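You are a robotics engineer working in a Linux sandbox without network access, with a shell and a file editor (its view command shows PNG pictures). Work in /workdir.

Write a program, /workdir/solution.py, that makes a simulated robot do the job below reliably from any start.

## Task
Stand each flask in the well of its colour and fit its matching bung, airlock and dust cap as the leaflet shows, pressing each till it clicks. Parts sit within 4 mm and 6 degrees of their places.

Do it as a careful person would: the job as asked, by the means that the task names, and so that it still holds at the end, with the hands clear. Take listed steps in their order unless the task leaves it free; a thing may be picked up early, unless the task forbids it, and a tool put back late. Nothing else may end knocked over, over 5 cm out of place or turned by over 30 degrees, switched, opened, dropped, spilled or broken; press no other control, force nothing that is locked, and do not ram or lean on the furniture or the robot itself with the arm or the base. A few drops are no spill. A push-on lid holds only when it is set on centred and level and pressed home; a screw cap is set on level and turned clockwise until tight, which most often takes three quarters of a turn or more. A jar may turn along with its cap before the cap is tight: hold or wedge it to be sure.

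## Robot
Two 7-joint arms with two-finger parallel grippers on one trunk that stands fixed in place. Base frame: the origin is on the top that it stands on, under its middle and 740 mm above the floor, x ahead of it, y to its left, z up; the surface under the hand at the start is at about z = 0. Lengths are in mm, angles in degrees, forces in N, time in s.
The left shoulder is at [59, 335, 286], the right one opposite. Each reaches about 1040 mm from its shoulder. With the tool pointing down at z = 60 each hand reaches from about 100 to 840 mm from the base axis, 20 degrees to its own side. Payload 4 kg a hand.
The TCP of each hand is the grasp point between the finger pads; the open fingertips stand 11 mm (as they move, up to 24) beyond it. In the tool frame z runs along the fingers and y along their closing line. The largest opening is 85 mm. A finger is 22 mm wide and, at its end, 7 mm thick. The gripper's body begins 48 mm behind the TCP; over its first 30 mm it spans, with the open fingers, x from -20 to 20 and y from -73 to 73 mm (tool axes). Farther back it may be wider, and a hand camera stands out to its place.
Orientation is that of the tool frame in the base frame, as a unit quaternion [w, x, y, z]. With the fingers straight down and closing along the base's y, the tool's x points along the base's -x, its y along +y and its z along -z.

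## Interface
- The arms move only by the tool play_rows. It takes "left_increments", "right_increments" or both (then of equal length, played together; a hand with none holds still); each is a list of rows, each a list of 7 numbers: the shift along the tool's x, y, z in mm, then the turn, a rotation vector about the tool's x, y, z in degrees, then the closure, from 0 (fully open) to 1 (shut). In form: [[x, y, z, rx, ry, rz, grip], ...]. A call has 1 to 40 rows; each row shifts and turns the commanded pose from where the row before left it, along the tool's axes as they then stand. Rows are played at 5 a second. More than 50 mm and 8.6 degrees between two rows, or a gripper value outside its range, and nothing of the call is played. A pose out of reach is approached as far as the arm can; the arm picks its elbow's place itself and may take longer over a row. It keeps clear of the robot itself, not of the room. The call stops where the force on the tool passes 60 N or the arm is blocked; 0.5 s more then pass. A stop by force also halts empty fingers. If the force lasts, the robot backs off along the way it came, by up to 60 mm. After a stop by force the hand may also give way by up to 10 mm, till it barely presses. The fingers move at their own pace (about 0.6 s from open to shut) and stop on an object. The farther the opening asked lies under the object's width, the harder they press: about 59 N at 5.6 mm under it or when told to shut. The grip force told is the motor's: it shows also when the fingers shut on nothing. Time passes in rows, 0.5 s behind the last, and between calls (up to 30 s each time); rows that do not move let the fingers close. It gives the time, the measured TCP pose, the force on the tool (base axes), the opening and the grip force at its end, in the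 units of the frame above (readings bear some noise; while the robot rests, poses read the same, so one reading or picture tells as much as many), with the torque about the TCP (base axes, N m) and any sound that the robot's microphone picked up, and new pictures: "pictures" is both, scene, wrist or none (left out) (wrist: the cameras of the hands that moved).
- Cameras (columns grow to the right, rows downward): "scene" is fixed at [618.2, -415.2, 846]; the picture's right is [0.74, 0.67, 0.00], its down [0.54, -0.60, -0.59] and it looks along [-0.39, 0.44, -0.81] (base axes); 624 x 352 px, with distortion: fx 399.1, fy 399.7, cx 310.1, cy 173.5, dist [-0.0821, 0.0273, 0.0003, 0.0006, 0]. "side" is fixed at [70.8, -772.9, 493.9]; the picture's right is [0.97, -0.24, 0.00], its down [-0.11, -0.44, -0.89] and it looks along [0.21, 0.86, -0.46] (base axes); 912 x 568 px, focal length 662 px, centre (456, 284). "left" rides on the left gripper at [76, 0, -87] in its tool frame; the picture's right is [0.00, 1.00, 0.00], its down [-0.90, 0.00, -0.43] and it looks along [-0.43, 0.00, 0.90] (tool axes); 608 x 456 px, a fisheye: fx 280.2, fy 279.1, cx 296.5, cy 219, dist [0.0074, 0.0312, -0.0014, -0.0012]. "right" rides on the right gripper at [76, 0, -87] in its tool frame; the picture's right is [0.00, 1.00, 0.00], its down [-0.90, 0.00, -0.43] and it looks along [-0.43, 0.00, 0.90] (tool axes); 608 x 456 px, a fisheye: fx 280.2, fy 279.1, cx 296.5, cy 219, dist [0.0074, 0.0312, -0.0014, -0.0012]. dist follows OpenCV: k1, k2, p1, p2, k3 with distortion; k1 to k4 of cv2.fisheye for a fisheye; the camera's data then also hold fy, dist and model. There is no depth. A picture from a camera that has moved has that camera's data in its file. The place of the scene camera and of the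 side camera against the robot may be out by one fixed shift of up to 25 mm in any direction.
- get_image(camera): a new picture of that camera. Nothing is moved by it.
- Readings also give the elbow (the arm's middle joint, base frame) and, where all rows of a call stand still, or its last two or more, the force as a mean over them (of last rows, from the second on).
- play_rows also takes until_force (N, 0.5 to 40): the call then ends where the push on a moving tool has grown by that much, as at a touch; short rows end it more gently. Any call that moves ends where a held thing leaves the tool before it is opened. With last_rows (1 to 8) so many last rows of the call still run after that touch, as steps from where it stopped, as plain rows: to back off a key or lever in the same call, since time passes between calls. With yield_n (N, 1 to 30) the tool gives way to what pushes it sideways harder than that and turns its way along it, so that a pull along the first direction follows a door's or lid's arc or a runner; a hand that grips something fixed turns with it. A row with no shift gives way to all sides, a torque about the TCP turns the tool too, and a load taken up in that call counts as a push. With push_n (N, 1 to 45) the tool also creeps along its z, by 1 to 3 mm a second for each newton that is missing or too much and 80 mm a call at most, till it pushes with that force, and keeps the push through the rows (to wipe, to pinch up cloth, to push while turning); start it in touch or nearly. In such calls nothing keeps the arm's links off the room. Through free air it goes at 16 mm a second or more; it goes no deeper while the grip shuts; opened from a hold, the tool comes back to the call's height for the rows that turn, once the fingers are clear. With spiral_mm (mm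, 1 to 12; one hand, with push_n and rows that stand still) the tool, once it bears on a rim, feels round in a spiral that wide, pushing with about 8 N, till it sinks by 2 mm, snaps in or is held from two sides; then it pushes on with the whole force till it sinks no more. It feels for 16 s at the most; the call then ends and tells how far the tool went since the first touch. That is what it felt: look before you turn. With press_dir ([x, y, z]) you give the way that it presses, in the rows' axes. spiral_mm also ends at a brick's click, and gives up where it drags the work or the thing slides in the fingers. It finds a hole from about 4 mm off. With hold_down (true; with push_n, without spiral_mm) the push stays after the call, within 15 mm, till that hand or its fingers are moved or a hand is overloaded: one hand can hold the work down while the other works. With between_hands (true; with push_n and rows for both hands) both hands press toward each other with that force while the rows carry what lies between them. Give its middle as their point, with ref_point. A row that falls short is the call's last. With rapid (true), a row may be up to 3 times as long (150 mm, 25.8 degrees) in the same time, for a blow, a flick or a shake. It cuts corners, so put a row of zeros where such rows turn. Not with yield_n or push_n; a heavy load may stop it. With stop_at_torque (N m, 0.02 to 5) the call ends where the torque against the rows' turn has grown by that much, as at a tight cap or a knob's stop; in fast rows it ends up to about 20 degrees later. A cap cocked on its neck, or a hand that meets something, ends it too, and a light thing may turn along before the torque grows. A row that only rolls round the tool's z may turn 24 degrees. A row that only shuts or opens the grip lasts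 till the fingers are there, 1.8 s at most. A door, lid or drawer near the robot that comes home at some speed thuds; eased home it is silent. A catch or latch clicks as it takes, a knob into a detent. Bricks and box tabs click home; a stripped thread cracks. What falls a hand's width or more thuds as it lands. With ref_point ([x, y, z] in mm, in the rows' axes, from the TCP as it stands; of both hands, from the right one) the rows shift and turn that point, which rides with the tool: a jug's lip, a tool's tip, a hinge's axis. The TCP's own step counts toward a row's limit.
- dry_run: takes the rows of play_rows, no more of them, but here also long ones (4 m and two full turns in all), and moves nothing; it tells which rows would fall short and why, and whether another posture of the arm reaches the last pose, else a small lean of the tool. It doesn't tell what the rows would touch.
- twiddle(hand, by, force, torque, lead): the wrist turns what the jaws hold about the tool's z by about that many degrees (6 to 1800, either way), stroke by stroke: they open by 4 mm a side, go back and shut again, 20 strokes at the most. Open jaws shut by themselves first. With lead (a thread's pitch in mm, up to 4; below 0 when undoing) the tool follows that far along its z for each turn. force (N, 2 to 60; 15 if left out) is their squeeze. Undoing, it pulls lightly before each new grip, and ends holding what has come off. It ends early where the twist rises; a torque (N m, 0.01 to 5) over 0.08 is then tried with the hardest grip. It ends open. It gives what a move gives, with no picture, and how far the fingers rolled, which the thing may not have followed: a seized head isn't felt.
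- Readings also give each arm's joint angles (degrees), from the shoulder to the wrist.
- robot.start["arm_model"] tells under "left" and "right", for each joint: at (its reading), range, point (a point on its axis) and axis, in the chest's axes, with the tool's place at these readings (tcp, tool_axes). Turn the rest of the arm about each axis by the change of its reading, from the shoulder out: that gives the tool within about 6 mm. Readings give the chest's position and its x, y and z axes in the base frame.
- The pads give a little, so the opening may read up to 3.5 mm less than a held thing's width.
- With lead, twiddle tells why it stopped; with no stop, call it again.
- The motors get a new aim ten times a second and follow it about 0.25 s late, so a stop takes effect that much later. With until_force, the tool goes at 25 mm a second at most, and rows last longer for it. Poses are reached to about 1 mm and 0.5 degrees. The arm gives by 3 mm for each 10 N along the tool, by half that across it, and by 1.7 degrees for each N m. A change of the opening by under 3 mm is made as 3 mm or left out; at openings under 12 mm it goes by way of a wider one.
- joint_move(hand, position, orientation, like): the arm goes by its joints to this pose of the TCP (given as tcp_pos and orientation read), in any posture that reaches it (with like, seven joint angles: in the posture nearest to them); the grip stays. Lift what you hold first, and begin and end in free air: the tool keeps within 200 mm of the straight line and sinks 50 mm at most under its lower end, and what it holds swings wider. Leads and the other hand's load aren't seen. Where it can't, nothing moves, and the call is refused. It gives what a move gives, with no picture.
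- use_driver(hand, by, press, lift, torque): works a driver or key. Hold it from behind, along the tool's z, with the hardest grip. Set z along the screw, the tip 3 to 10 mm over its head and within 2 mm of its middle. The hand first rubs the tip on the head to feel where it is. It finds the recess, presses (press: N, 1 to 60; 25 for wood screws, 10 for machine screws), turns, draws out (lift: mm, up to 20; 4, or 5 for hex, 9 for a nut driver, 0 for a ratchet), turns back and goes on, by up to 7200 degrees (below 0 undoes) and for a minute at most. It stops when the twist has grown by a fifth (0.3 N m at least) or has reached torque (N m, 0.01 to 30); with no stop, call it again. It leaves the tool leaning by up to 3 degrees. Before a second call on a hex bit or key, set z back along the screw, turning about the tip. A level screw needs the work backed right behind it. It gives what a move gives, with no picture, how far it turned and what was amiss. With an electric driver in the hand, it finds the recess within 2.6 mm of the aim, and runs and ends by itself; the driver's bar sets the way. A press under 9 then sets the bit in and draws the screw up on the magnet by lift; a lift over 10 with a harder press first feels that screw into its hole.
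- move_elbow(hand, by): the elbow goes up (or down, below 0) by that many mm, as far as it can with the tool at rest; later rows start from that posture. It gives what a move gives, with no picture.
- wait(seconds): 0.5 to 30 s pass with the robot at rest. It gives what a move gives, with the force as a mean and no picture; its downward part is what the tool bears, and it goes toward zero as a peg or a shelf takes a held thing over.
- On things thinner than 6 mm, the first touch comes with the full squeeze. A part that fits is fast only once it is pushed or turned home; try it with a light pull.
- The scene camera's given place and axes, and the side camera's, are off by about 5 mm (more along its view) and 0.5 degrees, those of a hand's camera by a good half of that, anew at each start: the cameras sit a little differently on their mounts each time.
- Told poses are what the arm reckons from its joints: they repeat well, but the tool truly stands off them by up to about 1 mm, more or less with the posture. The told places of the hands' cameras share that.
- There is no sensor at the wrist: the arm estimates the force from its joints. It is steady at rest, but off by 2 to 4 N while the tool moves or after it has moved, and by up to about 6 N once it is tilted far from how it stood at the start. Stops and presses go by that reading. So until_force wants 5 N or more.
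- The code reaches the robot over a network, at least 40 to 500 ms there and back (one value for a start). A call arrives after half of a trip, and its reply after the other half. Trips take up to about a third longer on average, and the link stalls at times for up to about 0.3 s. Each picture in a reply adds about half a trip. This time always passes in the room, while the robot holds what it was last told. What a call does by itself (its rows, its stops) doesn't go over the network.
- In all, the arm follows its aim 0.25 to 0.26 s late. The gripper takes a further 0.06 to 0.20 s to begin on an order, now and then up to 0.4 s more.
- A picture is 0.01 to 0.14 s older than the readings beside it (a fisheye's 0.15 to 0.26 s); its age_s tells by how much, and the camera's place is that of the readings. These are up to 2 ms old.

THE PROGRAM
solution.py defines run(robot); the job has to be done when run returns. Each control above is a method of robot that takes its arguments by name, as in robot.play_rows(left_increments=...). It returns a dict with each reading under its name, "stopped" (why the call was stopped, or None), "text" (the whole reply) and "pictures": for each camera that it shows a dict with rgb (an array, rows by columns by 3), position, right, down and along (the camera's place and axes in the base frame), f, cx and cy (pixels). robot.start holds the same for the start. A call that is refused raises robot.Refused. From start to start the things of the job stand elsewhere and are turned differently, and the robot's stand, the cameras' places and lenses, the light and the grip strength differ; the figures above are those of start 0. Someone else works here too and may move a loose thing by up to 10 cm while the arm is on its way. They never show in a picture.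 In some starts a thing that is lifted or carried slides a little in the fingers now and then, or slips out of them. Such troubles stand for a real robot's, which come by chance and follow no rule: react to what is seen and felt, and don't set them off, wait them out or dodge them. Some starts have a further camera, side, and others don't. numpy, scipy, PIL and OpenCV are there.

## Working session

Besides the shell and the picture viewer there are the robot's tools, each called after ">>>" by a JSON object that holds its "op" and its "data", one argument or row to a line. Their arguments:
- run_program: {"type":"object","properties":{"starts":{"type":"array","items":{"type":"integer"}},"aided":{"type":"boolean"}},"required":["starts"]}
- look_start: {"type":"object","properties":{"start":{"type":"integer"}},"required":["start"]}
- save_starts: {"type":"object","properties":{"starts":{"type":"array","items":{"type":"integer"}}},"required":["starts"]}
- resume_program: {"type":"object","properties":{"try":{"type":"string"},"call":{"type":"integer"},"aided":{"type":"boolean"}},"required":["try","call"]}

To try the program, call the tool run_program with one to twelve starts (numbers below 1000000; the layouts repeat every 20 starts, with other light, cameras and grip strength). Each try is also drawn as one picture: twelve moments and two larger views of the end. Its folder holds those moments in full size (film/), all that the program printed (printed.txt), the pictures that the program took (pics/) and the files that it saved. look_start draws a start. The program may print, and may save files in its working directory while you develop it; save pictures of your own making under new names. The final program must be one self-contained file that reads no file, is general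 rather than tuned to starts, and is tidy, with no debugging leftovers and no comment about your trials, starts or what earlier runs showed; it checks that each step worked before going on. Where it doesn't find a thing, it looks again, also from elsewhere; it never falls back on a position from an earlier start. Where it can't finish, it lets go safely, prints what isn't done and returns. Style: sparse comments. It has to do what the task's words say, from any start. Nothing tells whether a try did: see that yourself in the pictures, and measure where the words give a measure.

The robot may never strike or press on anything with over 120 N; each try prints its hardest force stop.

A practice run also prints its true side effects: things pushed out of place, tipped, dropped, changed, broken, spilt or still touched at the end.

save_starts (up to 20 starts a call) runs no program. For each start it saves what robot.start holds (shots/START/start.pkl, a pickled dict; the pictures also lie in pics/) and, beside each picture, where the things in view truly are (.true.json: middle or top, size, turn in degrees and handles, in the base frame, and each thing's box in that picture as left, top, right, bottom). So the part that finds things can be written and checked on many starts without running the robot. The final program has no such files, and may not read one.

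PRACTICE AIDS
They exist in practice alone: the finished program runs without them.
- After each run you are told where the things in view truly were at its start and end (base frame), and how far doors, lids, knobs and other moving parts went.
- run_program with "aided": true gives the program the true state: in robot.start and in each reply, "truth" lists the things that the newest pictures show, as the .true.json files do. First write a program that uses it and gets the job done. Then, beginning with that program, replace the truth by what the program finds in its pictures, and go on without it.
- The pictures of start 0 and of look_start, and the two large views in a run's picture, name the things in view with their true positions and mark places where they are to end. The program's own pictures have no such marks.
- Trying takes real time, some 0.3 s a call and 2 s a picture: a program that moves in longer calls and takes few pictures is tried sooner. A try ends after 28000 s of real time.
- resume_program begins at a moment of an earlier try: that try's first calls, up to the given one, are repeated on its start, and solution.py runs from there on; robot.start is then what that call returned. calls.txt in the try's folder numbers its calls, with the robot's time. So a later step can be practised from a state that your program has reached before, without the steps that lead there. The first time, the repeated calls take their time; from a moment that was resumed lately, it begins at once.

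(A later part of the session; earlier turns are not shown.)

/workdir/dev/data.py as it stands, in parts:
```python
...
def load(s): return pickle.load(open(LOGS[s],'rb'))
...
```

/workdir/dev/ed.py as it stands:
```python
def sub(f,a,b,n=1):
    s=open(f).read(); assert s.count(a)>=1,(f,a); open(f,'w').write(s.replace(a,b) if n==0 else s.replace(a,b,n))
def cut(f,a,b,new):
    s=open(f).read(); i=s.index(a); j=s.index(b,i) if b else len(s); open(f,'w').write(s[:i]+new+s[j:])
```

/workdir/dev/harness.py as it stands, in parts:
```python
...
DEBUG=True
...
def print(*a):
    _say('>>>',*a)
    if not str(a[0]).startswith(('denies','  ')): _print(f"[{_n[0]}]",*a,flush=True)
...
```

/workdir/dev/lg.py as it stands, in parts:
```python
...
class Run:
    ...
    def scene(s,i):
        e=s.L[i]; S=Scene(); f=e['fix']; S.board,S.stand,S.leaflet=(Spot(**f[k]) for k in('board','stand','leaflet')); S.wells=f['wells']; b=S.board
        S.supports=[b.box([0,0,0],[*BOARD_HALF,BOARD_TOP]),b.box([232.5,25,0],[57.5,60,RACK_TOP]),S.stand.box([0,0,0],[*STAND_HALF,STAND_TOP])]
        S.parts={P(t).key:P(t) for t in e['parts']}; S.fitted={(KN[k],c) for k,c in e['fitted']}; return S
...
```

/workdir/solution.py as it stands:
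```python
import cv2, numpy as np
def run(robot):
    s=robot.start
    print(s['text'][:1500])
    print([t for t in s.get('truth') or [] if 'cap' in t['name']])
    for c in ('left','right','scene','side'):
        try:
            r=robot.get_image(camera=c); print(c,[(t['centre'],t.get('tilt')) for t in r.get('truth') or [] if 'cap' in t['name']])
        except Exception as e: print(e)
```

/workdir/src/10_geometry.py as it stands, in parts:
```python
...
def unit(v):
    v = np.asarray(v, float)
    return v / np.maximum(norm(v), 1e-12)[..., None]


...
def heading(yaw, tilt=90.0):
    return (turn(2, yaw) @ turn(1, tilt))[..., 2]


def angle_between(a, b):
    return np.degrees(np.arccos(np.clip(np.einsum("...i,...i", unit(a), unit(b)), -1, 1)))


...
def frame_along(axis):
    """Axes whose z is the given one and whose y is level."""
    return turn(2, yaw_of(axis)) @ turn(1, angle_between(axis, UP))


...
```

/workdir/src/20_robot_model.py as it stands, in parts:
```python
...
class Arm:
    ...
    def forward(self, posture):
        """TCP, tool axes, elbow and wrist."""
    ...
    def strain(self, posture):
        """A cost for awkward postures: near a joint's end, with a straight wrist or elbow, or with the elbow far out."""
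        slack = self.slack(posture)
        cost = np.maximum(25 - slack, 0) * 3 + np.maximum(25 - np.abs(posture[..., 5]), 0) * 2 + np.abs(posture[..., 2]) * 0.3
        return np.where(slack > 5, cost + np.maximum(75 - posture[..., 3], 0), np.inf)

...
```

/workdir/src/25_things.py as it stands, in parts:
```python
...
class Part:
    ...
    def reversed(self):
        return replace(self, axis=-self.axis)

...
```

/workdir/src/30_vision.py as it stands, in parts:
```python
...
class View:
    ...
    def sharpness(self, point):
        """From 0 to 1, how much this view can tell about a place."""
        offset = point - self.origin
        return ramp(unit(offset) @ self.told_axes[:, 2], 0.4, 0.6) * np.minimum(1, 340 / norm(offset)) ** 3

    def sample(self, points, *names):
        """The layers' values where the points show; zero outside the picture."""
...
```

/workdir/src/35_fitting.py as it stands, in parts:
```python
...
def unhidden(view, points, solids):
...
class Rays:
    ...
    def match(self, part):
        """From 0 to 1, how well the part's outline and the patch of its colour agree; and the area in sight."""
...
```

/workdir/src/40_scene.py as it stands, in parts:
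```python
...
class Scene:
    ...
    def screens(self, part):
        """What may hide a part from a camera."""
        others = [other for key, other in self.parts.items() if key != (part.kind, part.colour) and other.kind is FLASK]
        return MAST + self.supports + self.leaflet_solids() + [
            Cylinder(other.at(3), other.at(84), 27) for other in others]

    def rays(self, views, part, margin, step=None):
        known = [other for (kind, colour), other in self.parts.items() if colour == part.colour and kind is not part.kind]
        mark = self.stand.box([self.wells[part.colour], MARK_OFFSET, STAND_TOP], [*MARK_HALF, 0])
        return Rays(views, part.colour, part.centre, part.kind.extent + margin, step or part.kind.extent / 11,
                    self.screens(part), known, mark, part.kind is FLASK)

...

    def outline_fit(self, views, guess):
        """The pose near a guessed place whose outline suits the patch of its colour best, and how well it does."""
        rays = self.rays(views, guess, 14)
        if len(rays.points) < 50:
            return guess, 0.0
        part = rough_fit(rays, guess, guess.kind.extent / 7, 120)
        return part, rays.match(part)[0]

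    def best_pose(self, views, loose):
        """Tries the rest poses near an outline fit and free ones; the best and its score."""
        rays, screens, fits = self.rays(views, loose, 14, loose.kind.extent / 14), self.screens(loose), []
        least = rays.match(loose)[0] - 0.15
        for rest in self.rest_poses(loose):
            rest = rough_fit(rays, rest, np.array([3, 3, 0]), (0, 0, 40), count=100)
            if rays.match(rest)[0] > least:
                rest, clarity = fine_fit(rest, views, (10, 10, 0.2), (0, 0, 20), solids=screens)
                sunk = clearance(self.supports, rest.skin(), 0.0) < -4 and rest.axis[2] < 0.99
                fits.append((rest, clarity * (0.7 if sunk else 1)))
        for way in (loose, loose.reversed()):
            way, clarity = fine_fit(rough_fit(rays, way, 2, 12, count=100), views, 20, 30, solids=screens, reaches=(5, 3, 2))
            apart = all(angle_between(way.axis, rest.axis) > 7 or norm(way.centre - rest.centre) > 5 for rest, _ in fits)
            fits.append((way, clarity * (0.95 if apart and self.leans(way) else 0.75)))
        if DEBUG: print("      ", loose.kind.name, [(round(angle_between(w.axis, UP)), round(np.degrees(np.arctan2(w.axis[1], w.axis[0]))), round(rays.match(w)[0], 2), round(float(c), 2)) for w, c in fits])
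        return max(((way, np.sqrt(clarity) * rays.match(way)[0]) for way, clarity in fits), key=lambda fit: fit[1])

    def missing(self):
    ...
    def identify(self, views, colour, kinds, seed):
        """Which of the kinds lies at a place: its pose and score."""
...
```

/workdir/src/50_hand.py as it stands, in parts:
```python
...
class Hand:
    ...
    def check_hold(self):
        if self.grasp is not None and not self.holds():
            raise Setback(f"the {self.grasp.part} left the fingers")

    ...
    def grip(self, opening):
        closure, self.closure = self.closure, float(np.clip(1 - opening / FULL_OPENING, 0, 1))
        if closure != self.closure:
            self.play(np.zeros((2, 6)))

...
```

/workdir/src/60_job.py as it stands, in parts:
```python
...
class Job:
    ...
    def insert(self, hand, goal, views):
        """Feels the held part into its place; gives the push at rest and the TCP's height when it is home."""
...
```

```bash
cd /workdir/dev && python3 - <<'E'
import pickle,numpy as np
rows=pickle.load(open('/tmp/hollow.pkl','rb'))
A=np.array([r[:6] for r in rows],float)
ok=A[:,3]>0.6
print((~ok).sum(), 'open with low own', [(np.round(r[:4],2).tolist(),r[6:]) for r,o in zip(rows,ok) if not o and not r[4] and r[3]>0.1])
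for lo,hi in ((0,230),(230,430)):
  for c0,c1 in ((0.2,.4),(.4,.6),(.6,.8),(.8,.93),(.93,1)):
    for up in (1,0):
        m=ok&(A[:,1]>lo)&(A[:,1]<=hi)&(A[:,0]>c0)&(A[:,0]<=c1)&(A[:,4]==up)
        if m.any(): print(lo,c0,'closed' if up else 'open  ',m.sum(),np.percentile(A[m,2],[0,5,50,95,100]).round(2))
print([(np.round(r[:4],2).tolist(),r[6:]) for r,o in zip(rows,ok) if o and (r[4] and r[2]>.33 or not r[4] and r[2]<.4)])
E
```

```text
167 open with low own [([0.98, 309.73, nan, 0.15], ('024_start62', 62, 'red')), ([0.95, 424.05, 0.54, 0.48], ('024_start66', 31, 'red')), ([0.97, 132.17, 1.0, 0.5], ('024_start73', 40, 'green')), ([0.98, 136.26, 1.0, 0.25], ('024_start73', 54, 'green')), ([0.98, 137.58, 1.0, 0.26], ('024_start73', 55, 'green')), ([0.98, 135.97, 1.0, 0.26], ('024_start73', 58, 'green'))]
0 0.2 closed 3 [0.03 0.03 0.04 0.08 0.08]
0 0.4 closed 41 [0.01 0.02 0.05 0.13 1.  ]
0 0.4 open   1 [0.71 0.71 0.71 0.71 0.71]
0 0.6 closed 209 [0.01 0.02 0.07 0.21 1.  ]
0 0.6 open   31 [0.49 0.51 0.71 0.86 0.87]
0 0.8 closed 136 [0.03 0.03 0.11 0.33 1.  ]
0 0.8 open   4 [0.57 0.58 0.7  0.97 1.  ]
0 0.93 closed 50 [0.03 0.05 0.12 0.71 1.  ]
230 0.2 closed 91 [0.01 0.02 0.06 0.22 0.87]
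230 0.2 open   4 [0.36 0.39 0.61 0.65 0.65]
230 0.4 closed 248 [0.01 0.01 0.04 0.1  1.  ]
230 0.4 open   28 [0.43 0.46 0.61 0.82 0.83]
230 0.6 closed 211 [0.01 0.01 0.04 0.13 0.86]
230 0.6 open   8 [0.54 0.57 0.66 0.76 0.76]
230 0.8 closed 73 [0.01 0.02 0.04 0.72 1.  ]
230 0.8 open   14 [0.38 0.4  0.59 0.83 0.85]
230 0.93 closed 19 [0.02 0.03 0.06 0.28 1.  ]
230 0.93 open   2 [0.34 0.35 0.38 0.42 0.43]
[([0.97, 148.78, 1.0, 0.76], ('021_start23', 81, 'yellow')), ([0.77, 245.25, 0.7, 0.69], ('021_start44', 57, 'red')), ([0.64, 304.06, 0.34, 0.89], ('021_start44', 59, 'red')), ([0.73, 248.75, 0.69, 0.65], ('021_start44', 75, 'yellow')), ([0.97, 181.6, 1.0, 0.83], ('021_start44', 119, 'yellow')), ([0.62, 387.3, 0.86, 0.81], ('021_start44', 121, 'green')), ([0.78, 414.68, 0.77, 0.72], ('021_start44', 136, 'yellow')), ([0.81, 418.78, 0.7, 0.63], ('021_start44', 161, 'yellow')), ([0.67, 413.79, 0.79, 0.75], ('021_start44', 166, 'yellow')), ([0.8, 354.31, 0.75, 0.73], ('021_start44', 172, 'yellow')), ([0.91, 356.42, 1.0, 0.69], ('021_start44', 202, 'green')), ([0.81, 364.25, 0.98, 0.86], ('021_start44', 204, 'green')), ([0.53, 349.25, 0.92, 0.65], ('021_start44', 290, 'yellow')), ([0.92, 196.61, 0.34, 1.0], ('021_start49', 104, 'green')), ([0.92, 169.1, 1.0, 0.76], ('021_start52', 75, 'red')), ([0.77, 145.21, 1.0, 0.86], ('021_start52', 77, 'yellow')), ([0.49, 338.48, 1.0, 0.81], ('021_start52', 92, 'yellow')), ([0.75, 247.28, 0.56, 0.88], ('021_start52', 108, 'red')), ([0.63, 260.66, 0.7, 0.82], ('021_start54', 59, 'yellow')), ([0.11, 404.19, 0.48, 1.0], ('021_start57', 88, 'green')), ([0.11, 405.18, 0.45, 1.0], ('021_start57', 94, 'green')), ([0.12, 404.57, 0.41, 1.0], ('021_start57', 100, 'green')), ([0.15, 358.32, 0.42, 1.0], ('021_start57', 107, 'green')), ([0.11, 405.51,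 0.43, 1.0], ('021_start57', 108, 'green')), ([0.11, 405.16, 0.38, 0.99], ('021_start57', 115, 'green')), ([0.11, 405.17, 0.38, 0.99], ('021_start57', 122, 'green')), ([0.11, 399.28, 0.4, 1.0], ('021_start57', 128, 'green')), ([0.2, 326.02, 0.46, 1.0], ('021_start57', 135, 'green')), ([0.11, 404.94, 0.43, 1.0], ('021_start57', 136, 'green')), ([0.74, 178.0, 0.35, 1.0], ('021_start57', 144, 'green')), ([0.91, 178.42, 0.33, 1.0], ('021_start57', 153, 'red')), ([0.86, 145.09, 1.0, 0.85], ('021_start58', 48, 'red')), ([0.43, 401.85, 0.73, 0.88], ('021_start58', 85, 'green')), ([0.38, 364.3, 0.69, 0.91], ('021_start58', 96, 'yellow')), ([0.53, 389.1, 0.88, 0.73], ('022_start42', 70, 'red')), ([0.93, 198.47, 0.34, 1.0], ('022_start42', 116, 'yellow')), ([0.92, 205.69, 1.0, 0.85], ('022_start51', 110, 'green')), ([0.97, 180.67, 0.35, 1.0], ('022_start56', 96, 'green')), ([0.86, 172.03, 1.0, 0.81], ('022_start64', 40, 'red')), ([0.56, 279.31, 0.43, 1.0], ('022_start64', 79, 'green')), ([0.97, 154.87, 1.0, 0.83], ('022_start77', 58, 'red')), ([0.82, 165.62, 0.38, 1.0], ('022_start77', 110, 'green')), ([0.63, 267.11, 0.69, 0.9], ('023_start60', 12, 'yellow')), ([0.54, 226.97, 1.0, 0.75], ('023_start60', 14, 'yellow')), ([0.98, 321.54, 1.0, 0.7], ('023_start60', 21, 'green')), ([0.88, 422.29, 0.38, 1.0], ('024_start61', 62, 'yellow')), ([0.94, 305.48, 0.34, 0.64], ('024_start61', 63, 'yellow')), ([0.38, 358.98, 0.87, 0.82], ('024_start65', 27, 'yellow')), ([0.9, 234.13, 0.95, 0.7], ('024_start66', 14, 'yellow')), ([0.25, 412.84, 0.36, 1.0], ('024_start66', 43, 'red'))]
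```

```bash
cd /workdir && python3 - <<'E'
import sys; sys.path.insert(0,'dev')
from ed import *
f='src/40_scene.py'
sub(f,'''    def outline_fit(self''','''    def wrong_way(self, views, cap):
        """Whether a cap's pose has its ends mixed up: the top shows even, the hollow end with a dark inner wall."""
        ring = heading(np.arange(0, 360, 15)) @ frame_along(cap.axis).T
        disc, votes = np.multiply.outer(np.sqrt(np.linspace(10, 190, 10)), ring).reshape(-1, 3), 0.01 * cap.axis[2]
        for view in views:
            side = unit(view.origin - cap.centre) @ cap.axis
            face = cap.at(CAP.length * (side > 0)) + disc
            rgb, own, seen = view.sample(face, "rgb", cap.colour, "seen")
            if abs(side) > 0.25 and own.sum() > 0.95 * seen.sum() > 0.7 * len(face) and unhidden(view, face, self.screens(cap)).all():
                dark, bright = np.percentile(rgb.sum(-1), (12, 75))
                votes += view.sharpness(cap.centre) * np.sign(side) * np.clip(dark / bright - 0.6, -0.2, 0.2)
        return votes < 0

    def outline_fit(self''')
sub(f,'''        return max(((way, np.sqrt(clarity) * rays.match(way)[0]) for way, clarity in fits), key=lambda fit: fit[1])
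''','''        fits = [(way, clarity * (0.6 if way.kind is CAP and self.wrong_way(views, way) else 1)) for way, clarity in fits]
        return max(((way, np.sqrt(clarity) * rays.match(way)[0]) for way, clarity in fits), key=lambda fit: fit[1])
''')
E
cat > dev/evalcap.py <<'E'
from lg import *
import re,time
n=bad=0
for d in sorted(glob.glob('runs/02[0-4]*'))[int(sys.argv[1])::2]:
    R=Run(d[5:])
    for m in re.finditer(r'inspect (\w+) dust cap #(\d+) .* err .* t(\d+)\n',open(d+'/dbg.txt').read()):
        col,i,tt=m[1],int(m[2]),int(m[3])
        idx=[i]
        while len(idx)<3 and R.L[idx[-1]-1]['tag']=='inspect' and R.L[idx[-1]-1]['cam']==R.L[i]['cam'] and all(np.array_equal(a[2],b[2]) for a,b in zip(R.L[idx[-1]-1]['parts'],R.L[i]['parts'])): idx.append(idx[-1]-1)
        S=R.scene(i); V=[R.view(k) for k in idx]; p=S.parts[CAP,col]
        f,s=max(S.best_pose(V,p),S.identify(V,col,[CAP],p.centre),key=lambda x:x[1]); t=angle_between(f.axis,UP); n+=1
        if abs(t-tt)>4 or s<.5 or S.wrong_way(V,f) or not S.wrong_way(V,f.reversed()): bad+=1; print(d,col,idx,'true',tt,'got %.0f score %.2f'%(t,s),S.wrong_way(V,f),S.wrong_way(V,f.reversed()),flush=True)
print(n,bad)
E
cd dev; for k in 0 1; do OMP_NUM_THREADS=1 timeout 570 python3 evalcap.py $k > /tmp/ec$k.txt 2>&1 & done; wait; cat /tmp/ec[01].txt
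```

```text
81 0
84 0
```

```bash
cd /workdir && grep -h "refused\|held up" runs/02[0-4]*/dbg.txt | sed 's/joint_move was refused: //; s/; nothing moved//' | cut -d']' -f2- | uniq | cut -c1-150 | awk '!s[$0]++' | head -70; python3 dev/stats.py 022 | tail -15
```

```text
 >>> the right arm was held up; looking again
    refused it found no way there [ 77.  40. -30. 108.  84.  40.   6.] [102. 240. 116.]
    refused it found no way there [ 138.   74.   45.   61.   16.   76. -131.] [ 15. 249. 106.]
    refused it found no way there [154.  55. -30. 130.  28.  72. 139.] [ 15. 254. 106.]
 >>> the left arm was held up; looking again
    refused it found no way there [ 101.   51.    0.  103.   56.   89. -158.] [249. -23. 186.]
    refused it found no way there [-19.   3.  -2.  82.  55.  -9. -36.] [681. 479. 790.]
    refused it found no way there [100.  40. -15.  91.  61.  93. -58.] [167. 135. 259.]
    refused it found no way there [ 108.   44.   15.  107.   37.   92. -153.] [226.  78. 242.]
    refused it found no way there [ 37.  15.  -7.  92. -68.  -9.   1.] [ 606. -120.  535.]
    refused it found no way there [ 70.  37.   0.  87. -69. -12.  11.] [380. 380. 298.]
    refused it found no way there [ 99.  56. -30.  86.  58.  89.  24.] [ 52. 136. 107.]
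    refused it found no way there [ 32.  16.  -1.  99. -84.  -5. -19.] [643.  21. 420.]
    refused it found no way there [  85.   22.    0.  104. -138.  -99.   39.] [ 285. -110.  340.]
    refused it found no way there [-13.   8.   1. 128.  87. -19. -37.] [552. 345. 270.]
    refused it found no way there [105.  33.  -9.  83.  27.  83. -50.] [  27. -115.  232.]
    refused it found no way there [103.  41.  -6.  82.  34.  86. -54.] [  91. -117.  196.]
    refused it found no way there [-11.  12.  -5. 128.  90. -16. -47.] [545. 289. 235.]
    refused it found no way there [ -4.  63. -15. 119. -78.  92.  -1.] [345.   5. 251.]
    refused it found no way there [  88.   11.    0.  113. -115.  -72.   61.] [339.   9. 370.]
    refused it found no way there [ 84. -22. -20. 100.   5.  29.  15.] [-67. 106. 639.]
    refused it found no way there [  93.   21.    0.  106. -113.  -94.   49.] [329.   6. 406.]
    refused it found no way there [ 105.   47.   -6.   69.   33.   93. -129.] [ 67. 157. 196.]
    refused it found no way there [ 103.   57.   -8.   69.   38.   97. -146.] [ 95. 135. 137.]
    refused it found no way there [ 103.   52.  -10.   69.   37.   96. -139.] [ 82. 147. 166.]
    refused it found no way there [ 103.   52.  -10.   82.   32.   90. -110.] [ 77.  69. 125.]
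    refused it found no way there [ 102.   58.   -4.   80.   48.   98. -128.] [184.  98. 160.]
    refused it found no way there [ 101.   61.   -1.   79.   57.  102. -136.] [225. 113. 187.]
    refused it found no way there [ 101.   55.   -8.   81.   41.   95. -119.] [134.  83. 140.]
    refused it found no way there [104.  43.   0.  92.  27.  65.  39.] [  77. -110.   99.]
    refused it found no way there [ 83.   1. -33.  61.  41. 104.  31.] [ 97. -38. 615.]
    refused it found no way there [ 14.  21.  -4. 113.  50. -67. -12.] [557. -53. 513.]
    refused it found no way there [  92.   28.    0.  112. -113.  -89.   38.] [332.   8. 336.]
    refused it found no way there [ 17.  17.  -8. 124.  56. -20. -10.] [519. -14. 259.]
    refused it found no way there [-19.  63. -15. 117. 116. -93.  -7.] [356. -93. 251.]
    refused it found no way there [ 102.   55.    0.   79. -129.  -70. -132.] [ 169. -227.  100.]
    refused it found no way there [ 49.  33.   0.  98.  87. -24. -19.] [415. 269. 256.]
    refused it found no way there [ 30.  33.   0. 111. -16.  64. -20.] [262. 119. 117.]
    refused it found no way there [ 44.  33.  -2. 105. -48.  20.  -5.] [ 409. -143.  143.]
    refused it found no way there [ 52.  33.  -0.  93. 109. -40. -29.] [301. 292. 263.]
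    refused it found no way there [ 99. -22. -21.  76.  35.  49. -30.] [-70. -28. 832.]
    refused it found no way there [ 91. -23. -20.  75.  32.  52. -32.] [ -7. -40. 818.]
 >>> setback the left arm was held up
    refused it found no way there [ 73.  29.  -1.  83. -68.   7.  -6.] [240. 425. 409.]
    refused it found no way there [ 49.  32.  10.  95. 109. -48. -17.] [374. 221. 255.]
    refused it found no way there [ 51.  55.   0.  91.  44. -31. -27.] [ 460. -334.  113.]
    refused it found no way there [-15.  40. -30. 129.   8.  60. 156.] [ 163. -290.  103.]
    refused it found no way there [ 46.  30.  -1.  98. 100. -45. -31.] [320. 256. 287.]
    refused it found no way there [ 52.  35.  10. 104. 109. -32. -15.] [ 381. -176.  145.]
    refused it found no way there [ 102.   59.  -15.   89. -127.  -90.   20.] [130.  94.  99.]
    refused it found no way there [ 101.   53.  -13.   89. -132.  -86.  -13.] [133.  89. 116.]
    refused it found no way there [ 100.   56.  -15.   89. -129.  -89.    3.] [131.  91. 107.]
    refused it found no way there [ 100.   58.  -17.   89. -127.  -90.   11.] [131.  93. 103.]
    refused it found no way there [106.  37.  -5.  74.  27.  84.  51.] [  20. -166.  233.]
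    refused it found no way there [104.  56.   0.  74.  36.  81.  40.] [ 126. -168.  101.]
    refused it found no way there [101.  51. -10.  78.  35.  82.  30.] [  70. -142.  113.]
    refused it found no way there [102. -16. -10.  73.  27.  83.  48.] [ 51. -19. 660.]
    refused it found no way there [ 99.  47. -15.  98.  58.  70.  33.] [ 125. -139.  103.]
    refused it found no way there [103.  52.   0. 101. -97. -59.  31.] [ 203. -234.  108.]
    refused it found no way there [ 38.  32.  -4.  94. -63.  10. -13.] [ 554. -177.  259.]
    refused it found no way there [ 50.  40.  -0.  93. 107. -32. -27.] [ 360. -278.  185.]
    refused it found no way there [101.  49. -15.  80.  29.  97. -88.] [ 46.  54. 161.]
    refused it found no way there [ 73.  29.  -2.  83. -67.   8.  -7.] [232. 424. 405.]
    refused it found no way there [115.  42.  45. 111. -16.  65.  39.] [125. -63.  99.]
    refused it found no way there [103.  52.   0.  83.  30.  82.  29.] [119. -88. 101.]
    refused it found no way there [  76.   31.   20.  113.  -74.   20. -138.] [ 280. -184.  134.]
    refused it found no way there [ 53.  33. -23.  87. -78. -27.   9.] [423. 339. 372.]
    refused it found no way there [ 58.  50.  -3.  69. 101. -47. -55.] [ 249. -440.  274.]
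    refused it found no way there [ 139.   75.   60.   78.    1.   61. -104.] [ 123. -211.   99.]
 >>> setback the left hand was held up
022_start53 dust cap [507 876s]   held #125 w37.2 f38.4 [339.9 -79.9 225.3] t1 err [-0.1 -5.9  1.3] t3 change [ 2.2  0.9 -0.7] 0.8 deg flask at [1.3 0.1]
022_start53 dust cap [512 882s]     lower True to [ 2.6 -0.5 10.6] F [-0.6  1.2  1.3]
022_start53 dust cap [515 883s]   held #127 w37.2 f38.6 [343.5 -78.4 224.3] t1 err [-0.5 -6.4  1.3] t2 change [ 0.4 -0.2 -0.2] 0.9 deg flask at [1.3 0.1]
022_start53 dust cap [520 889s]     lower True to [-1.6 -0.2 10.5] F [0.1 1.7 1.5]
022_start53 dust cap [523 890s]   held #129 w37.2 f39.1 [338.9 -78.4 224.3] t1 err [-0.1 -5.4  1.3] t2 change [-0.3 -0.2 -0.2] 0.5 deg flask at [1.3 0.1]
022_start53 dust cap [528 896s]     lower True to [ 1.6  1.9 11.1] F [-0.6  2.2  1.6]
022_start53 dust cap [531 897s]   held #131 w37.2 f38.5 [342.4 -74.5 223.6] t0 err [ 0.4 -4.5  0.6] t1 change [-1.4 -0.1  0.6] 0.4 deg flask at [1.3 0.1]
022_start53 dust cap [574 964s]   held #140 w37.2 f41.9 [341.4   9.7 223. ] t1 err [-0.6 -0.3 -3. ] t0 change [-0.2  0.2  1.3] 0.0 deg flask at [1.  1.1]
022_start56 dust cap [517 952s]     lower True to [-1.   0.2  9.1] F [ 2.7 -1.4  1. ]
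022_start64 airlock [386 762s]   set down green airlock [222. 272.  24.] [1. 0. 0.]
022_start77 airlock [382 781s]   set down yellow airlock [233. 214.  24.] [1. 0. 0.]
flask     inspect sd [0.4 0.9 0.4 0. ] score>= 0.45 held mean [0.3 0.2 0.5 0.1] sd [0.4 0.7 0.4 0.7] touch [-0.1  0.7 14.4] press []
bung      inspect sd [0.7 0.8 0.5 0.3] score>= 0.56 held mean [ 0.1 -0.2  0.3  0.1] sd [0.7 0.7 0.5 0.5] touch [0.2 1.4 3.2] press [14.  30.  50.  -4.4  0.  13.1]
airlock   inspect sd [0.9 0.8 0.2 0.6] score>= 0.47 held mean [-0.   0.2 -0.2  0.1] sd [0.6 1.  0.6 1.1] touch [-0.1  1.2  2.5] press [14.  25.  38.  -1.6 -0.2  0.9]
dust cap  inspect sd [0.7 0.8 0.4 1.2] score>= 0.54 held mean [ 0.1 -0.7 -0.4 -0.1] sd [0.6 1.8 0.9 1.1] touch [-1.   1.4 11.1] press [14.  21.  32.  -2.2 -0.2  1.7]
```

```bash
cd /workdir && python3 - <<'E'
import sys; sys.path.insert(0,'dev')
from ed import *
f='src/20_robot_model.py'
sub(f,'''        """A cost for awkward postures: near a joint's end, with a straight wrist or elbow, or with the elbow far out."""
        slack = self.slack(posture)
        cost = np.maximum(25 - slack, 0) * 3 + np.maximum(25 - np.abs(posture[..., 5]), 0) * 2 + np.abs(posture[..., 2]) * 0.3
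''','''        """A cost for awkward postures: near a joint's end, with a straight wrist or elbow, the elbow far out, or across the mast."""
        slack, inward = self.slack(posture), -np.sign(self.parked[0]) * posture[..., 0]
        cost = np.maximum(25 - slack, 0) * 3 + np.maximum(25 - np.abs(posture[..., 5]), 0) * 2 + np.abs(posture[..., 2]) * 0.3
        cost += np.maximum(inward - 70, 0) * 2
''')
E
cat > build.sh <<'E'
#!/bin/bash
# build.sh [dev files...]: concatenates src/ (and dev extras) into solution.py; without extras the DEBUG lines are left out
cd /workdir
if [ $# = 0 ]; then cat src/*.py | grep -v "if DEBUG:" > solution.py; else cat src/*.py "$@" > solution.py; fi
python3 -c "import ast;ast.parse(open('solution.py').read())"
E
cat > dev/drop.py <<'E'

# practice only: lets go of some carried parts so that the recovery gets exercised
_rnd=np.random.default_rng(); _drops={(k,COLOURS[_rnd.integers(3)]) for k in (BUNG,AIRLOCK,CAP)}
_hop0=Hand.hop
def _hop1(self,posture,splits=4):
    p=self.grasp and self.grasp.part
    if p and p.key in _drops and splits==4:
        _drops.remove(p.key); _hop0(self,self.posture+(posture-self.posture)*_rnd.uniform(0.1,1))
        print('dropping',p,self.position.round()); self.grip(self.opening+8); self.check_hold()
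    return _hop0(self,posture,splits)
Hand.hop=_hop1
E
cat > /tmp/q.py <<'E'
import sys; sys.path.insert(0,'dev')
from evalg import *
for h in H: print(h.arm.parked, h.arm.forward(h.arm.parked)[0].round(), h.arm.forward(h.arm.parked*[-4,1,1,1,1,1,1])[0].round())
E
python3 /tmp/q.py; ./build.sh dev/harness.py dev/drop.py
```

```text
[-20. -25.   0.  70.   0. 100.   0.] [269. 405. 636.] [ 98. 111. 636.]
[-20. -25.   0.  70.   0. 100.   0.] [ 269. -405.  636.] [  98. -111.  636.]
```

>>> {"op": "run_program", "data": {
  "starts": [62,63,67,68,69,70,71,72],
  "aided": true
}}

```text
start 62: the program ran to its end; ended at 1120 s after 634 calls; force stops 0; side effects: none; picture: runs/026_start62/film.png
truly, at the start (base frame, mm): slate flask stand middle [339.0, 46.0, 27.0], turned 28.0 degrees; ginger flask middle [220.0, 309.0, 70.0], turned -165.0 degrees; nettle flask middle [326.0, 265.0, 70.0], turned -21.0 degrees; bramble flask middle [422.0, 227.0, 70.0], turned 37.0 degrees; rubber bung middle [245.0, -186.0, 23.0], turned -95.0 degrees; airlock middle [388.0, -132.0, 24.0], turned 93.0 degrees; dust cap middle [92.0, -112.0, 7.0], turned 163.0 degrees; rubber bung middle [313.0, 182.0, 23.0], turned -16.0 degrees; airlock middle [236.0, -277.0, 24.0], turned 175.0 degrees; dust cap middle [169.0, -285.0, 14.0], turned 146.0 degrees; rubber bung middle [182.0, 201.0, 23.0], turned 79.0 degrees; airlock middle [417.0, -217.0, 24.0], turned 43.0 degrees; dust cap middle [115.0, -29.0, 7.0], turned 76.0 degrees; airlock leaflet middle [622.0, 44.0, 133.0], turned -85.0 degrees; airlock parts board middle [305.0, 10.0, 13.0], turned -90.0 degrees; teal t-shirt middle [308.0, -539.0, 35.0], its own corners (two of the hem, then the upper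 outer ends) [[333.0, -599.0, 1.0], [286.0, -548.0, 1.0], [319.0, -433.0, 1.0], [348.0, -515.0, 1.0]], the middle of its top edge [330.0, -523.0, 77.0], 17% lying open
truly, at the end (base frame, mm): slate flask stand middle [339.0, 46.0, 27.0], turned 28.0 degrees; ginger flask middle [263.0, 4.0, 88.0], turned 129.0 degrees; nettle flask middle [340.0, 46.0, 88.0], turned -40.0 degrees; bramble flask middle [418.0, 88.0, 88.0], turned 21.0 degrees; rubber bung middle [263.0, 4.0, 151.0], turned -99.0 degrees; airlock middle [263.0, 4.0, 178.0], turned -33.0 degrees; dust cap middle [263.0, 4.0, 206.0], turned -124.0 degrees; rubber bung middle [340.0, 46.0, 151.0], turned -151.0 degrees; airlock middle [340.0, 46.0, 178.0], turned 70.0 degrees; dust cap middle [340.0, 46.0, 206.0], turned 173.0 degrees; rubber bung middle [418.0, 88.0, 151.0], turned 37.0 degrees; airlock middle [418.0, 88.0, 178.0], turned -72.0 degrees; dust cap middle [418.0, 88.0, 206.0], turned 8.0 degrees
[184] dropping green bung [338.  89. 217.]
[185] the green bung left the fingers; looking again
[332] dropping green airlock [ 280. -316.  165.]
[333] the green airlock left the fingers; looking again
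[495] dropping yellow dust cap [  92. -113.  110.]
[496] the yellow dust cap left the fingers; looking again
[525] the fingers missed the red dust cap; looking again
[633] All parts are fitted.
[633] end real 1260 cpu 70

start 63: the program ran to its end; ended at 2358 s after 1043 calls; force stops 0; side effects: none; picture: runs/026_start63/film.png
truly, at the start (base frame, mm): slate flask stand middle [340.0, 10.0, 27.0], turned -90.0 degrees; ginger flask middle [289.0, 315.0, 70.0], turned 134.0 degrees; nettle flask middle [86.0, 248.0, 27.0], turned 87.0 degrees; bramble flask middle [390.0, 199.0, 70.0], turned -112.0 degrees; rubber bung middle [232.0, -58.0, 23.0], turned -76.0 degrees; airlock middle [475.0, -165.0, 15.0], turned -21.0 degrees; dust cap middle [144.0, -102.0, 7.0], turned -127.0 degrees; rubber bung middle [177.0, 1.0, 23.0], turned -170.0 degrees; airlock middle [412.0, -220.0, 24.0], turned -8.0 degrees; dust cap middle [214.0, -274.0, 16.0], turned -117.0 degrees; rubber bung middle [256.0, 156.0, 23.0], turned -71.0 degrees; airlock middle [400.0, -294.0, 24.0], turned 84.0 degrees; dust cap middle [56.0, -193.0, 7.0], turned -179.0 degrees; airlock leaflet middle [635.0, 28.0, 133.0], turned -86.0 degrees; airlock parts board middle [305.0, 10.0, 13.0], turned -90.0 degrees; teal t-shirt middle [308.0, -539.0, 35.0], its own corners (two of the hem, then the upper outer ends) [[333.0, -599.0, 1.0], [286.0, -548.0, 1.0], [319.0, -433.0, 1.0], [348.0, -515.0, 1.0]], the middle of its top edge [330.0, -523.0, 77.0], 17% lying open
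truly, at the end (base frame, mm): slate flask stand middle [341.0, 9.0, 27.0], turned -90.0 degrees; ginger flask middle [341.0, 97.0, 88.0], turned 112.0 degrees; nettle flask middle [341.0, 9.0, 88.0], turned -178.0 degrees; bramble flask middle [341.0, -79.0, 88.0], turned -151.0 degrees; rubber bung middle [341.0, 97.0, 151.0], turned -42.0 degrees; airlock middle [341.0, 97.0, 178.0], turned -123.0 degrees; dust cap middle [341.0, 97.0, 206.0], turned -49.0 degrees; rubber bung middle [341.0, 9.0, 151.0], turned -164.0 degrees; airlock middle [341.0, 9.0, 178.0], turned 70.0 degrees; dust cap middle [341.0, 9.0, 206.0], turned -71.0 degrees; rubber bung middle [341.0, -79.0, 151.0], turned -100.0 degrees; airlock middle [341.0, -79.0, 178.0], turned -86.0 degrees; dust cap middle [341.0, -79.0, 206.0], turned -98.0 degrees
[43] the right arm was held up; looking again
[133] the left arm was held up; looking again
[154] no clear way for the left arm; looking again
[176] the left arm was held up; looking again
[205] the left arm was held up; looking again
[207] the left arm was held up; looking again
[269] the green flask left the fingers; looking again
[290] the green flask is not where it was; looking again
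[413] dropping yellow bung [232. -58. 158.]
[414] the yellow bung left the fingers; looking again
[488] dropping yellow airlock [ 481. -150.  155.]
[489] the yellow airlock left the fingers; looking again
[684] dropping red dust cap [ 301. -116.  283.]
[685] the red dust cap left the fingers; looking again
[944] the red dust cap did not go in; looking again
[1014] All parts are fitted.
[1014] end real 2640 cpu 195

start 67: the program ran to its end; ended at 2510 s after 1044 calls; force stops 0; side effects: none; picture: runs/026_start67/film.png
truly, at the start (base frame, mm): slate flask stand middle [393.0, 31.0, 27.0], turned 86.0 degrees; ginger flask middle [268.0, 313.0, 70.0], turned -74.0 degrees; nettle flask middle [196.0, 215.0, 70.0], turned -35.0 degrees; bramble flask middle [411.0, 227.0, 70.0], turned -80.0 degrees; rubber bung middle [198.0, -36.0, 23.0], turned -171.0 degrees; airlock middle [404.0, -151.0, 24.0], turned -30.0 degrees; dust cap middle [194.0, -188.0, 16.0], turned -174.0 degrees; rubber bung middle [207.0, 63.0, 23.0], turned -50.0 degrees; airlock middle [382.0, -414.0, 15.0], turned -100.0 degrees; dust cap middle [165.0, -256.0, 13.0], turned 13.0 degrees; rubber bung middle [306.0, 179.0, 23.0], turned 89.0 degrees; airlock middle [277.0, 49.0, 24.0], turned -142.0 degrees; dust cap middle [113.0, -115.0, 7.0], turned -81.0 degrees; airlock leaflet middle [610.0, 76.0, 133.0], turned -96.0 degrees; airlock parts board middle [312.0, 14.0, 13.0], turned -92.0 degrees; teal t-shirt middle [308.0, -539.0, 35.0], its own corners (two of the hem, then the upper outer ends) [[333.0, -599.0, 1.0], [286.0, -548.0, 1.0], [319.0, -433.0, 1.0], [348.0, -515.0, 1.0]], the middle of its top edge [330.0, -523.0, 77.0], 17% lying open
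truly, at the end (base frame, mm): slate flask stand middle [394.0, 31.0, 27.0], turned 86.0 degrees; ginger flask middle [388.0, -57.0, 88.0], turned -59.0 degrees; nettle flask middle [394.0, 31.0, 88.0], turned -78.0 degrees; bramble flask middle [400.0, 120.0, 88.0], turned -107.0 degrees; rubber bung middle [388.0, -57.0, 151.0], turned -154.0 degrees; airlock middle [679.0, -240.0, -245.0], turned 84.0 degrees; dust cap middle [194.0, -188.0, 16.0], turned -174.0 degrees; rubber bung middle [394.0, 31.0, 151.0], turned -91.0 degrees; airlock middle [394.0, 31.0, 178.0], turned -5.0 degrees; dust cap middle [394.0, 31.0, 206.0], turned -16.0 degrees; rubber bung middle [400.0, 120.0, 151.0], turned 87.0 degrees; airlock middle [400.0, 120.0, 178.0], turned -49.0 degrees; dust cap middle [400.0, 120.0, 206.0], turned -107.0 degrees
[195] dropping yellow bung [319. -66. 198.]
[196] the yellow bung left the fingers; looking again
[318] dropping yellow airlock [ 480. -165.  374.]
[319] the yellow airlock left the fingers; looking again
[520] the green dust cap sits badly in the fingers; looking again
[645] the red dust cap sits badly in the fingers; looking again
[1039] Not done: yellow airlock, yellow dust cap
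[1039] end real 2477 cpu 117

start 68: the program ran to its end; ended at 3638 s after 1370 calls; force stops 0; side effects: bramble airlock on the floor; picture: runs/026_start68/film.png
truly, at the start (base frame, mm): slate flask stand middle [340.0, 10.0, 27.0], turned -90.0 degrees; ginger flask middle [412.0, 303.0, 70.0], turned 34.0 degrees; nettle flask middle [178.0, 298.0, 70.0], turned 64.0 degrees; bramble flask middle [325.0, 199.0, 70.0], turned 83.0 degrees; rubber bung middle [106.0, -55.0, 14.0], turned -61.0 degrees; airlock middle [420.0, -48.0, 24.0], turned -83.0 degrees; dust cap middle [201.0, -215.0, 16.0], turned 114.0 degrees; rubber bung middle [149.0, 15.0, 15.0], turned -87.0 degrees; airlock middle [526.0, -230.0, 15.0], turned 178.0 degrees; dust cap middle [257.0, -304.0, 15.0], turned -158.0 degrees; rubber bung middle [224.0, 123.0, 23.0], turned -142.0 degrees; airlock middle [412.0, -282.0, 24.0], turned 93.0 degrees; dust cap middle [204.0, -104.0, 16.0], turned -54.0 degrees; airlock leaflet middle [597.0, 123.0, 133.0], turned -91.0 degrees; airlock parts board middle [305.0, 10.0, 13.0], turned -90.0 degrees; teal t-shirt middle [309.0, -539.0, 35.0], its own corners (two of the hem, then the upper outer ends) [[333.0, -599.0, 1.0], [286.0, -548.0, 1.0], [320.0, -433.0, 1.0], [348.0, -514.0, 1.0]], the middle of its top edge [330.0, -523.0, 77.0], 17% lying open
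truly, at the end (base frame, mm): slate flask stand middle [340.0, 10.0, 27.0], turned -90.0 degrees; ginger flask middle [340.0, 98.0, 88.0], turned -7.0 degrees; nettle flask middle [340.0, 11.0, 88.0], turned 121.0 degrees; bramble flask middle [340.0, -78.0, 88.0], turned 57.0 degrees; rubber bung middle [340.0, 98.0, 151.0], turned 119.0 degrees; airlock middle [340.0, 98.0, 178.0], turned 65.0 degrees; dust cap middle [340.0, 98.0, 206.0], turned -170.0 degrees; rubber bung middle [340.0, 11.0, 151.0], turned 45.0 degrees; airlock middle [340.0, 11.0, 178.0], turned -58.0 degrees; dust cap middle [340.0, 11.0, 206.0], turned -156.0 degrees; rubber bung middle [340.0, -78.0, 151.0], turned -165.0 degrees; airlock middle [187.0, -614.0, -725.0], turned 33.0 degrees; dust cap middle [204.0, -104.0, 16.0], turned -54.0 degrees
[235] dropping yellow bung [224. -16. 167.]
[236] the yellow bung left the fingers; looking again
[269] the fingers missed the yellow bung; looking again
[375] dropping red airlock [ 334. -107.  276.]
[376] the red airlock left the fingers; looking again
[564] the red airlock is not where it was; looking again
[617] there is no way to take the red airlock; looking again
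[708] there is no way to take the red airlock; looking again
[953] there is no way to take the red airlock; looking again
[1005] there is no way to take the red airlock; looking again
[1090] there is no way to take the red airlock; looking again
[1242] the red airlock is not where it was; looking again
[1357] Not done: red airlock, red dust cap
[1357] end real 4259 cpu 1188

start 69: the program ran to its end; ended at 2019 s after 825 calls; force stops 0; side effects: none; picture: runs/026_start69/film.png
truly, at the start (base frame, mm): slate flask stand middle [352.0, 60.0, 27.0], turned -92.0 degrees; ginger flask middle [411.0, 457.0, 27.0], turned 176.0 degrees; nettle flask middle [210.0, 327.0, 70.0], turned 79.0 degrees; bramble flask middle [390.0, 262.0, 70.0], turned 9.0 degrees; rubber bung middle [121.0, -70.0, 14.0], turned -142.0 degrees; airlock middle [431.0, -123.0, 24.0], turned -11.0 degrees; dust cap middle [119.0, 15.0, 7.0], turned -16.0 degrees; rubber bung middle [269.0, 149.0, 23.0], turned 25.0 degrees; airlock middle [417.0, -209.0, 24.0], turned -138.0 degrees; dust cap middle [228.0, -232.0, 16.0], turned -47.0 degrees; rubber bung middle [165.0, 176.0, 16.0], turned 86.0 degrees; airlock middle [242.0, -170.0, 24.0], turned 154.0 degrees; dust cap middle [241.0, -33.0, 16.0], turned -135.0 degrees; airlock leaflet middle [600.0, 51.0, 133.0], turned -84.0 degrees; airlock parts board middle [317.0, 61.0, 13.0], turned -92.0 degrees
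truly, at the end (base frame, mm): slate flask stand middle [353.0, 60.0, 27.0], turned -92.0 degrees; ginger flask middle [355.0, 148.0, 88.0], turned -154.0 degrees; nettle flask middle [353.0, 60.0, 88.0], turned 89.0 degrees; bramble flask middle [350.0, -27.0, 88.0], turned -1.0 degrees; rubber bung middle [355.0, 148.0, 151.0], turned -80.0 degrees; airlock middle [355.0, 148.0, 178.0], turned 141.0 degrees; dust cap middle [355.0, 148.0, 206.0], turned 20.0 degrees; rubber bung middle [353.0, 60.0, 151.0], turned 29.0 degrees; airlock middle [353.0, 60.0, 178.0], turned 168.0 degrees; dust cap middle [353.0, 60.0, 206.0], turned -12.0 degrees; rubber bung middle [534.0, -158.0, -666.0], turned -35.0 degrees; airlock middle [242.0, -170.0, 24.0], turned 154.0 degrees; dust cap middle [242.0, -33.0, 16.0], turned -135.0 degrees
[147] dropping red bung [-69. 127. 154.]
[148] the red bung left the fingers; looking again
[428] dropping yellow dust cap [193.  18. 148.]
[429] the yellow dust cap left the fingers; looking again
[823] Not done: yellow bung, green bung, red bung, yellow airlock, green airlock, red airlock, yellow dust cap, green dust cap, red dust cap
[823] end real 1974 cpu 141

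start 70: the program ran to its end; ended at 1939 s after 909 calls; force stops 0; side effects: bramble cap on the floor; picture: runs/026_start70/film.png
truly, at the start (base frame, mm): slate flask stand middle [340.0, 10.0, 27.0], turned -90.0 degrees; ginger flask middle [254.0, 399.0, 27.0], turned -6.0 degrees; nettle flask middle [238.0, 3.0, 70.0], turned -175.0 degrees; bramble flask middle [363.0, 230.0, 70.0], turned -26.0 degrees; rubber bung middle [124.0, -151.0, 14.0], turned 148.0 degrees; airlock middle [429.0, -133.0, 24.0], turned 65.0 degrees; dust cap middle [207.0, -155.0, 16.0], turned -114.0 degrees; rubber bung middle [240.0, 140.0, 23.0], turned -157.0 degrees; airlock middle [367.0, -414.0, 15.0], turned -90.0 degrees; dust cap middle [191.0, -229.0, 16.0], turned 119.0 degrees; rubber bung middle [190.0, 77.0, 23.0], turned 34.0 degrees; airlock middle [422.0, -225.0, 24.0], turned -21.0 degrees; dust cap middle [103.0, -17.0, 7.0], turned 136.0 degrees; airlock leaflet middle [613.0, -55.0, 133.0], turned -92.0 degrees; teal t-shirt middle [309.0, -539.0, 35.0], its own corners (two of the hem, then the upper outer ends) [[333.0, -599.0, 1.0], [286.0, -548.0, 1.0], [319.0, -433.0, 1.0], [348.0, -515.0, 1.0]], the middle of its top edge [330.0, -523.0, 77.0], 17% lying open; airlock parts board middle [305.0, 10.0, 13.0], turned -90.0 degrees
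truly, at the end (base frame, mm): slate flask stand middle [340.0, 10.0, 27.0], turned -90.0 degrees; ginger flask middle [341.0, 97.0, 88.0], turned 129.0 degrees; nettle flask middle [341.0, 10.0, 88.0], turned -164.0 degrees; bramble flask middle [340.0, -78.0, 88.0], turned -85.0 degrees; rubber bung middle [341.0, 97.0, 151.0], turned -122.0 degrees; airlock middle [341.0, 97.0, 178.0], turned 87.0 degrees; dust cap middle [341.0, 97.0, 206.0], turned -72.0 degrees; rubber bung middle [341.0, 10.0, 151.0], turned 169.0 degrees; airlock middle [341.0, 10.0, 178.0], turned 76.0 degrees; dust cap middle [341.0, 10.0, 206.0], turned 179.0 degrees; rubber bung middle [340.0, -78.0, 151.0], turned -7.0 degrees; airlock middle [340.0, -78.0, 178.0], turned -30.0 degrees; dust cap middle [-1216.0, -1741.0, -733.0], turned 84.0 degrees
[213] dropping red bung [191.  78. 151.]
[214] the red bung left the fingers; looking again
[405] dropping red airlock [345. -91. 260.]
[406] the red airlock left the fingers; looking again
[563] dropping red dust cap [333. -79. 293.]
[564] the red dust cap left the fingers; looking again
[905] Not done: red dust cap
[905] end real 1942 cpu 87

start 71: the program ran to its end; ended at 1480 s after 726 calls; force stops 0; side effects: none; picture: runs/026_start71/film.png
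truly, at the start (base frame, mm): slate flask stand middle [340.0, 110.0, 27.0], turned -90.0 degrees; ginger flask middle [340.0, 407.0, 70.0], turned -161.0 degrees; nettle flask middle [231.0, 359.0, 70.0], turned 3.0 degrees; bramble flask middle [321.0, 313.0, 70.0], turned -50.0 degrees; rubber bung middle [68.0, 76.0, 14.0], turned 73.0 degrees; airlock middle [437.0, 230.0, 24.0], turned 0.0 degrees; dust cap middle [207.0, -59.0, 16.0], turned -27.0 degrees; rubber bung middle [243.0, 231.0, 23.0], turned 2.0 degrees; airlock middle [188.0, -154.0, 24.0], turned 142.0 degrees; dust cap middle [285.0, -205.0, 15.0], turned -1.0 degrees; rubber bung middle [177.0, 119.0, 23.0], turned 76.0 degrees; airlock middle [361.0, -316.0, 15.0], turned -99.0 degrees; dust cap middle [108.0, 10.0, 7.0], turned 128.0 degrees; airlock leaflet middle [608.0, 57.0, 133.0], turned -87.0 degrees; airlock parts board middle [305.0, 110.0, 13.0], turned -90.0 degrees
truly, at the end (base frame, mm): slate flask stand middle [340.0, 110.0, 27.0], turned -90.0 degrees; ginger flask middle [341.0, 199.0, 88.0], turned 148.0 degrees; nettle flask middle [341.0, 110.0, 88.0], turned -67.0 degrees; bramble flask middle [340.0, 22.0, 88.0], turned -119.0 degrees; rubber bung middle [341.0, 199.0, 151.0], turned 0.0 degrees; airlock middle [728.0, 432.0, 15.0], turned -160.0 degrees; dust cap middle [207.0, -59.0, 16.0], turned -27.0 degrees; rubber bung middle [341.0, 110.0, 151.0], turned 0.0 degrees; airlock middle [341.0, 110.0, 178.0], turned 71.0 degrees; dust cap middle [341.0, 110.0, 206.0], turned -2.0 degrees; rubber bung middle [340.0, 22.0, 151.0], turned 178.0 degrees; airlock middle [340.0, 22.0, 178.0], turned -144.0 degrees; dust cap middle [340.0, 22.0, 206.0], turned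 112.0 degrees
[191] dropping red bung [250.  92. 170.]
[192] the red bung left the fingers; looking again
[265] the red bung is not where it was; looking again
[337] dropping yellow airlock [457. 237. 153.]
[338] the yellow airlock left the fingers; looking again
[441] there is no way to take the yellow airlock; looking again
[465] there is no way to take the yellow airlock; looking again
[486] there is no way to take the yellow airlock; looking again
[509] there is no way to take the yellow airlock; looking again
[531] there is no way to take the yellow airlock; looking again
[556] there is no way to take the yellow airlock; looking again
[574] there is no way to take the yellow airlock; looking again
[650] dropping red dust cap [247.  50. 211.]
[651] the red dust cap left the fingers; looking again
[723] Not done: yellow airlock, yellow dust cap
[723] end real 1547 cpu 134

start 72: the program ran to its end; ended at 2336 s after 1015 calls; force stops 0; side effects: none; picture: runs/026_start72/film.png
truly, at the start (base frame, mm): slate flask stand middle [340.0, 10.0, 27.0], turned -90.0 degrees; ginger flask middle [309.0, 308.0, 70.0], turned 14.0 degrees; nettle flask middle [225.0, 210.0, 70.0], turned -90.0 degrees; bramble flask middle [426.0, 202.0, 70.0], turned 109.0 degrees; rubber bung middle [135.0, -22.0, 14.0], turned 65.0 degrees; airlock middle [502.0, -147.0, 15.0], turned -158.0 degrees; dust cap middle [138.0, -147.0, 7.0], turned 155.0 degrees; rubber bung middle [194.0, 111.0, 23.0], turned 151.0 degrees; airlock middle [210.0, -249.0, 24.0], turned 171.0 degrees; dust cap middle [165.0, -239.0, 13.0], turned 70.0 degrees; rubber bung middle [208.0, 333.0, 14.0], turned -157.0 degrees; airlock middle [407.0, -235.0, 24.0], turned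 175.0 degrees; dust cap middle [260.0, -123.0, 16.0], turned -99.0 degrees; airlock leaflet middle [621.0, -72.0, 133.0], turned -96.0 degrees; airlock parts board middle [305.0, 10.0, 13.0], turned -90.0 degrees; teal t-shirt middle [308.0, -539.0, 35.0], its own corners (two of the hem, then the upper outer ends) [[333.0, -599.0, 1.0], [286.0, -548.0, 1.0], [319.0, -433.0, 1.0], [348.0, -515.0, 1.0]], the middle of its top edge [330.0, -523.0, 77.0], 17% lying open
truly, at the end (base frame, mm): slate flask stand middle [340.0, 10.0, 27.0], turned -90.0 degrees; ginger flask middle [341.0, 98.0, 88.0], turned -45.0 degrees; nettle flask middle [342.0, 11.0, 88.0], turned -79.0 degrees; bramble flask middle [339.0, -79.0, 88.0], turned 81.0 degrees; rubber bung middle [341.0, 98.0, 151.0], turned 116.0 degrees; airlock middle [341.0, 98.0, 178.0], turned -9.0 degrees; dust cap middle [341.0, 98.0, 206.0], turned -147.0 degrees; rubber bung middle [342.0, 11.0, 151.0], turned 129.0 degrees; airlock middle [342.0, 11.0, 178.0], turned -97.0 degrees; dust cap middle [342.0, 11.0, 206.0], turned 100.0 degrees; airlock middle [408.0, -235.0, 24.0], turned 175.0 degrees; dust cap middle [260.0, -123.0, 16.0], turned -99.0 degrees
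[136] the red bung left the fingers; looking again
[259] dropping green bung [274.  71. 182.]
[260] the green bung left the fingers; looking again
[381] the green flask did not stay in its place; looking again
[1011] Not done: red bung, red airlock, red dust cap
[1011] end real 2306 cpu 138
```

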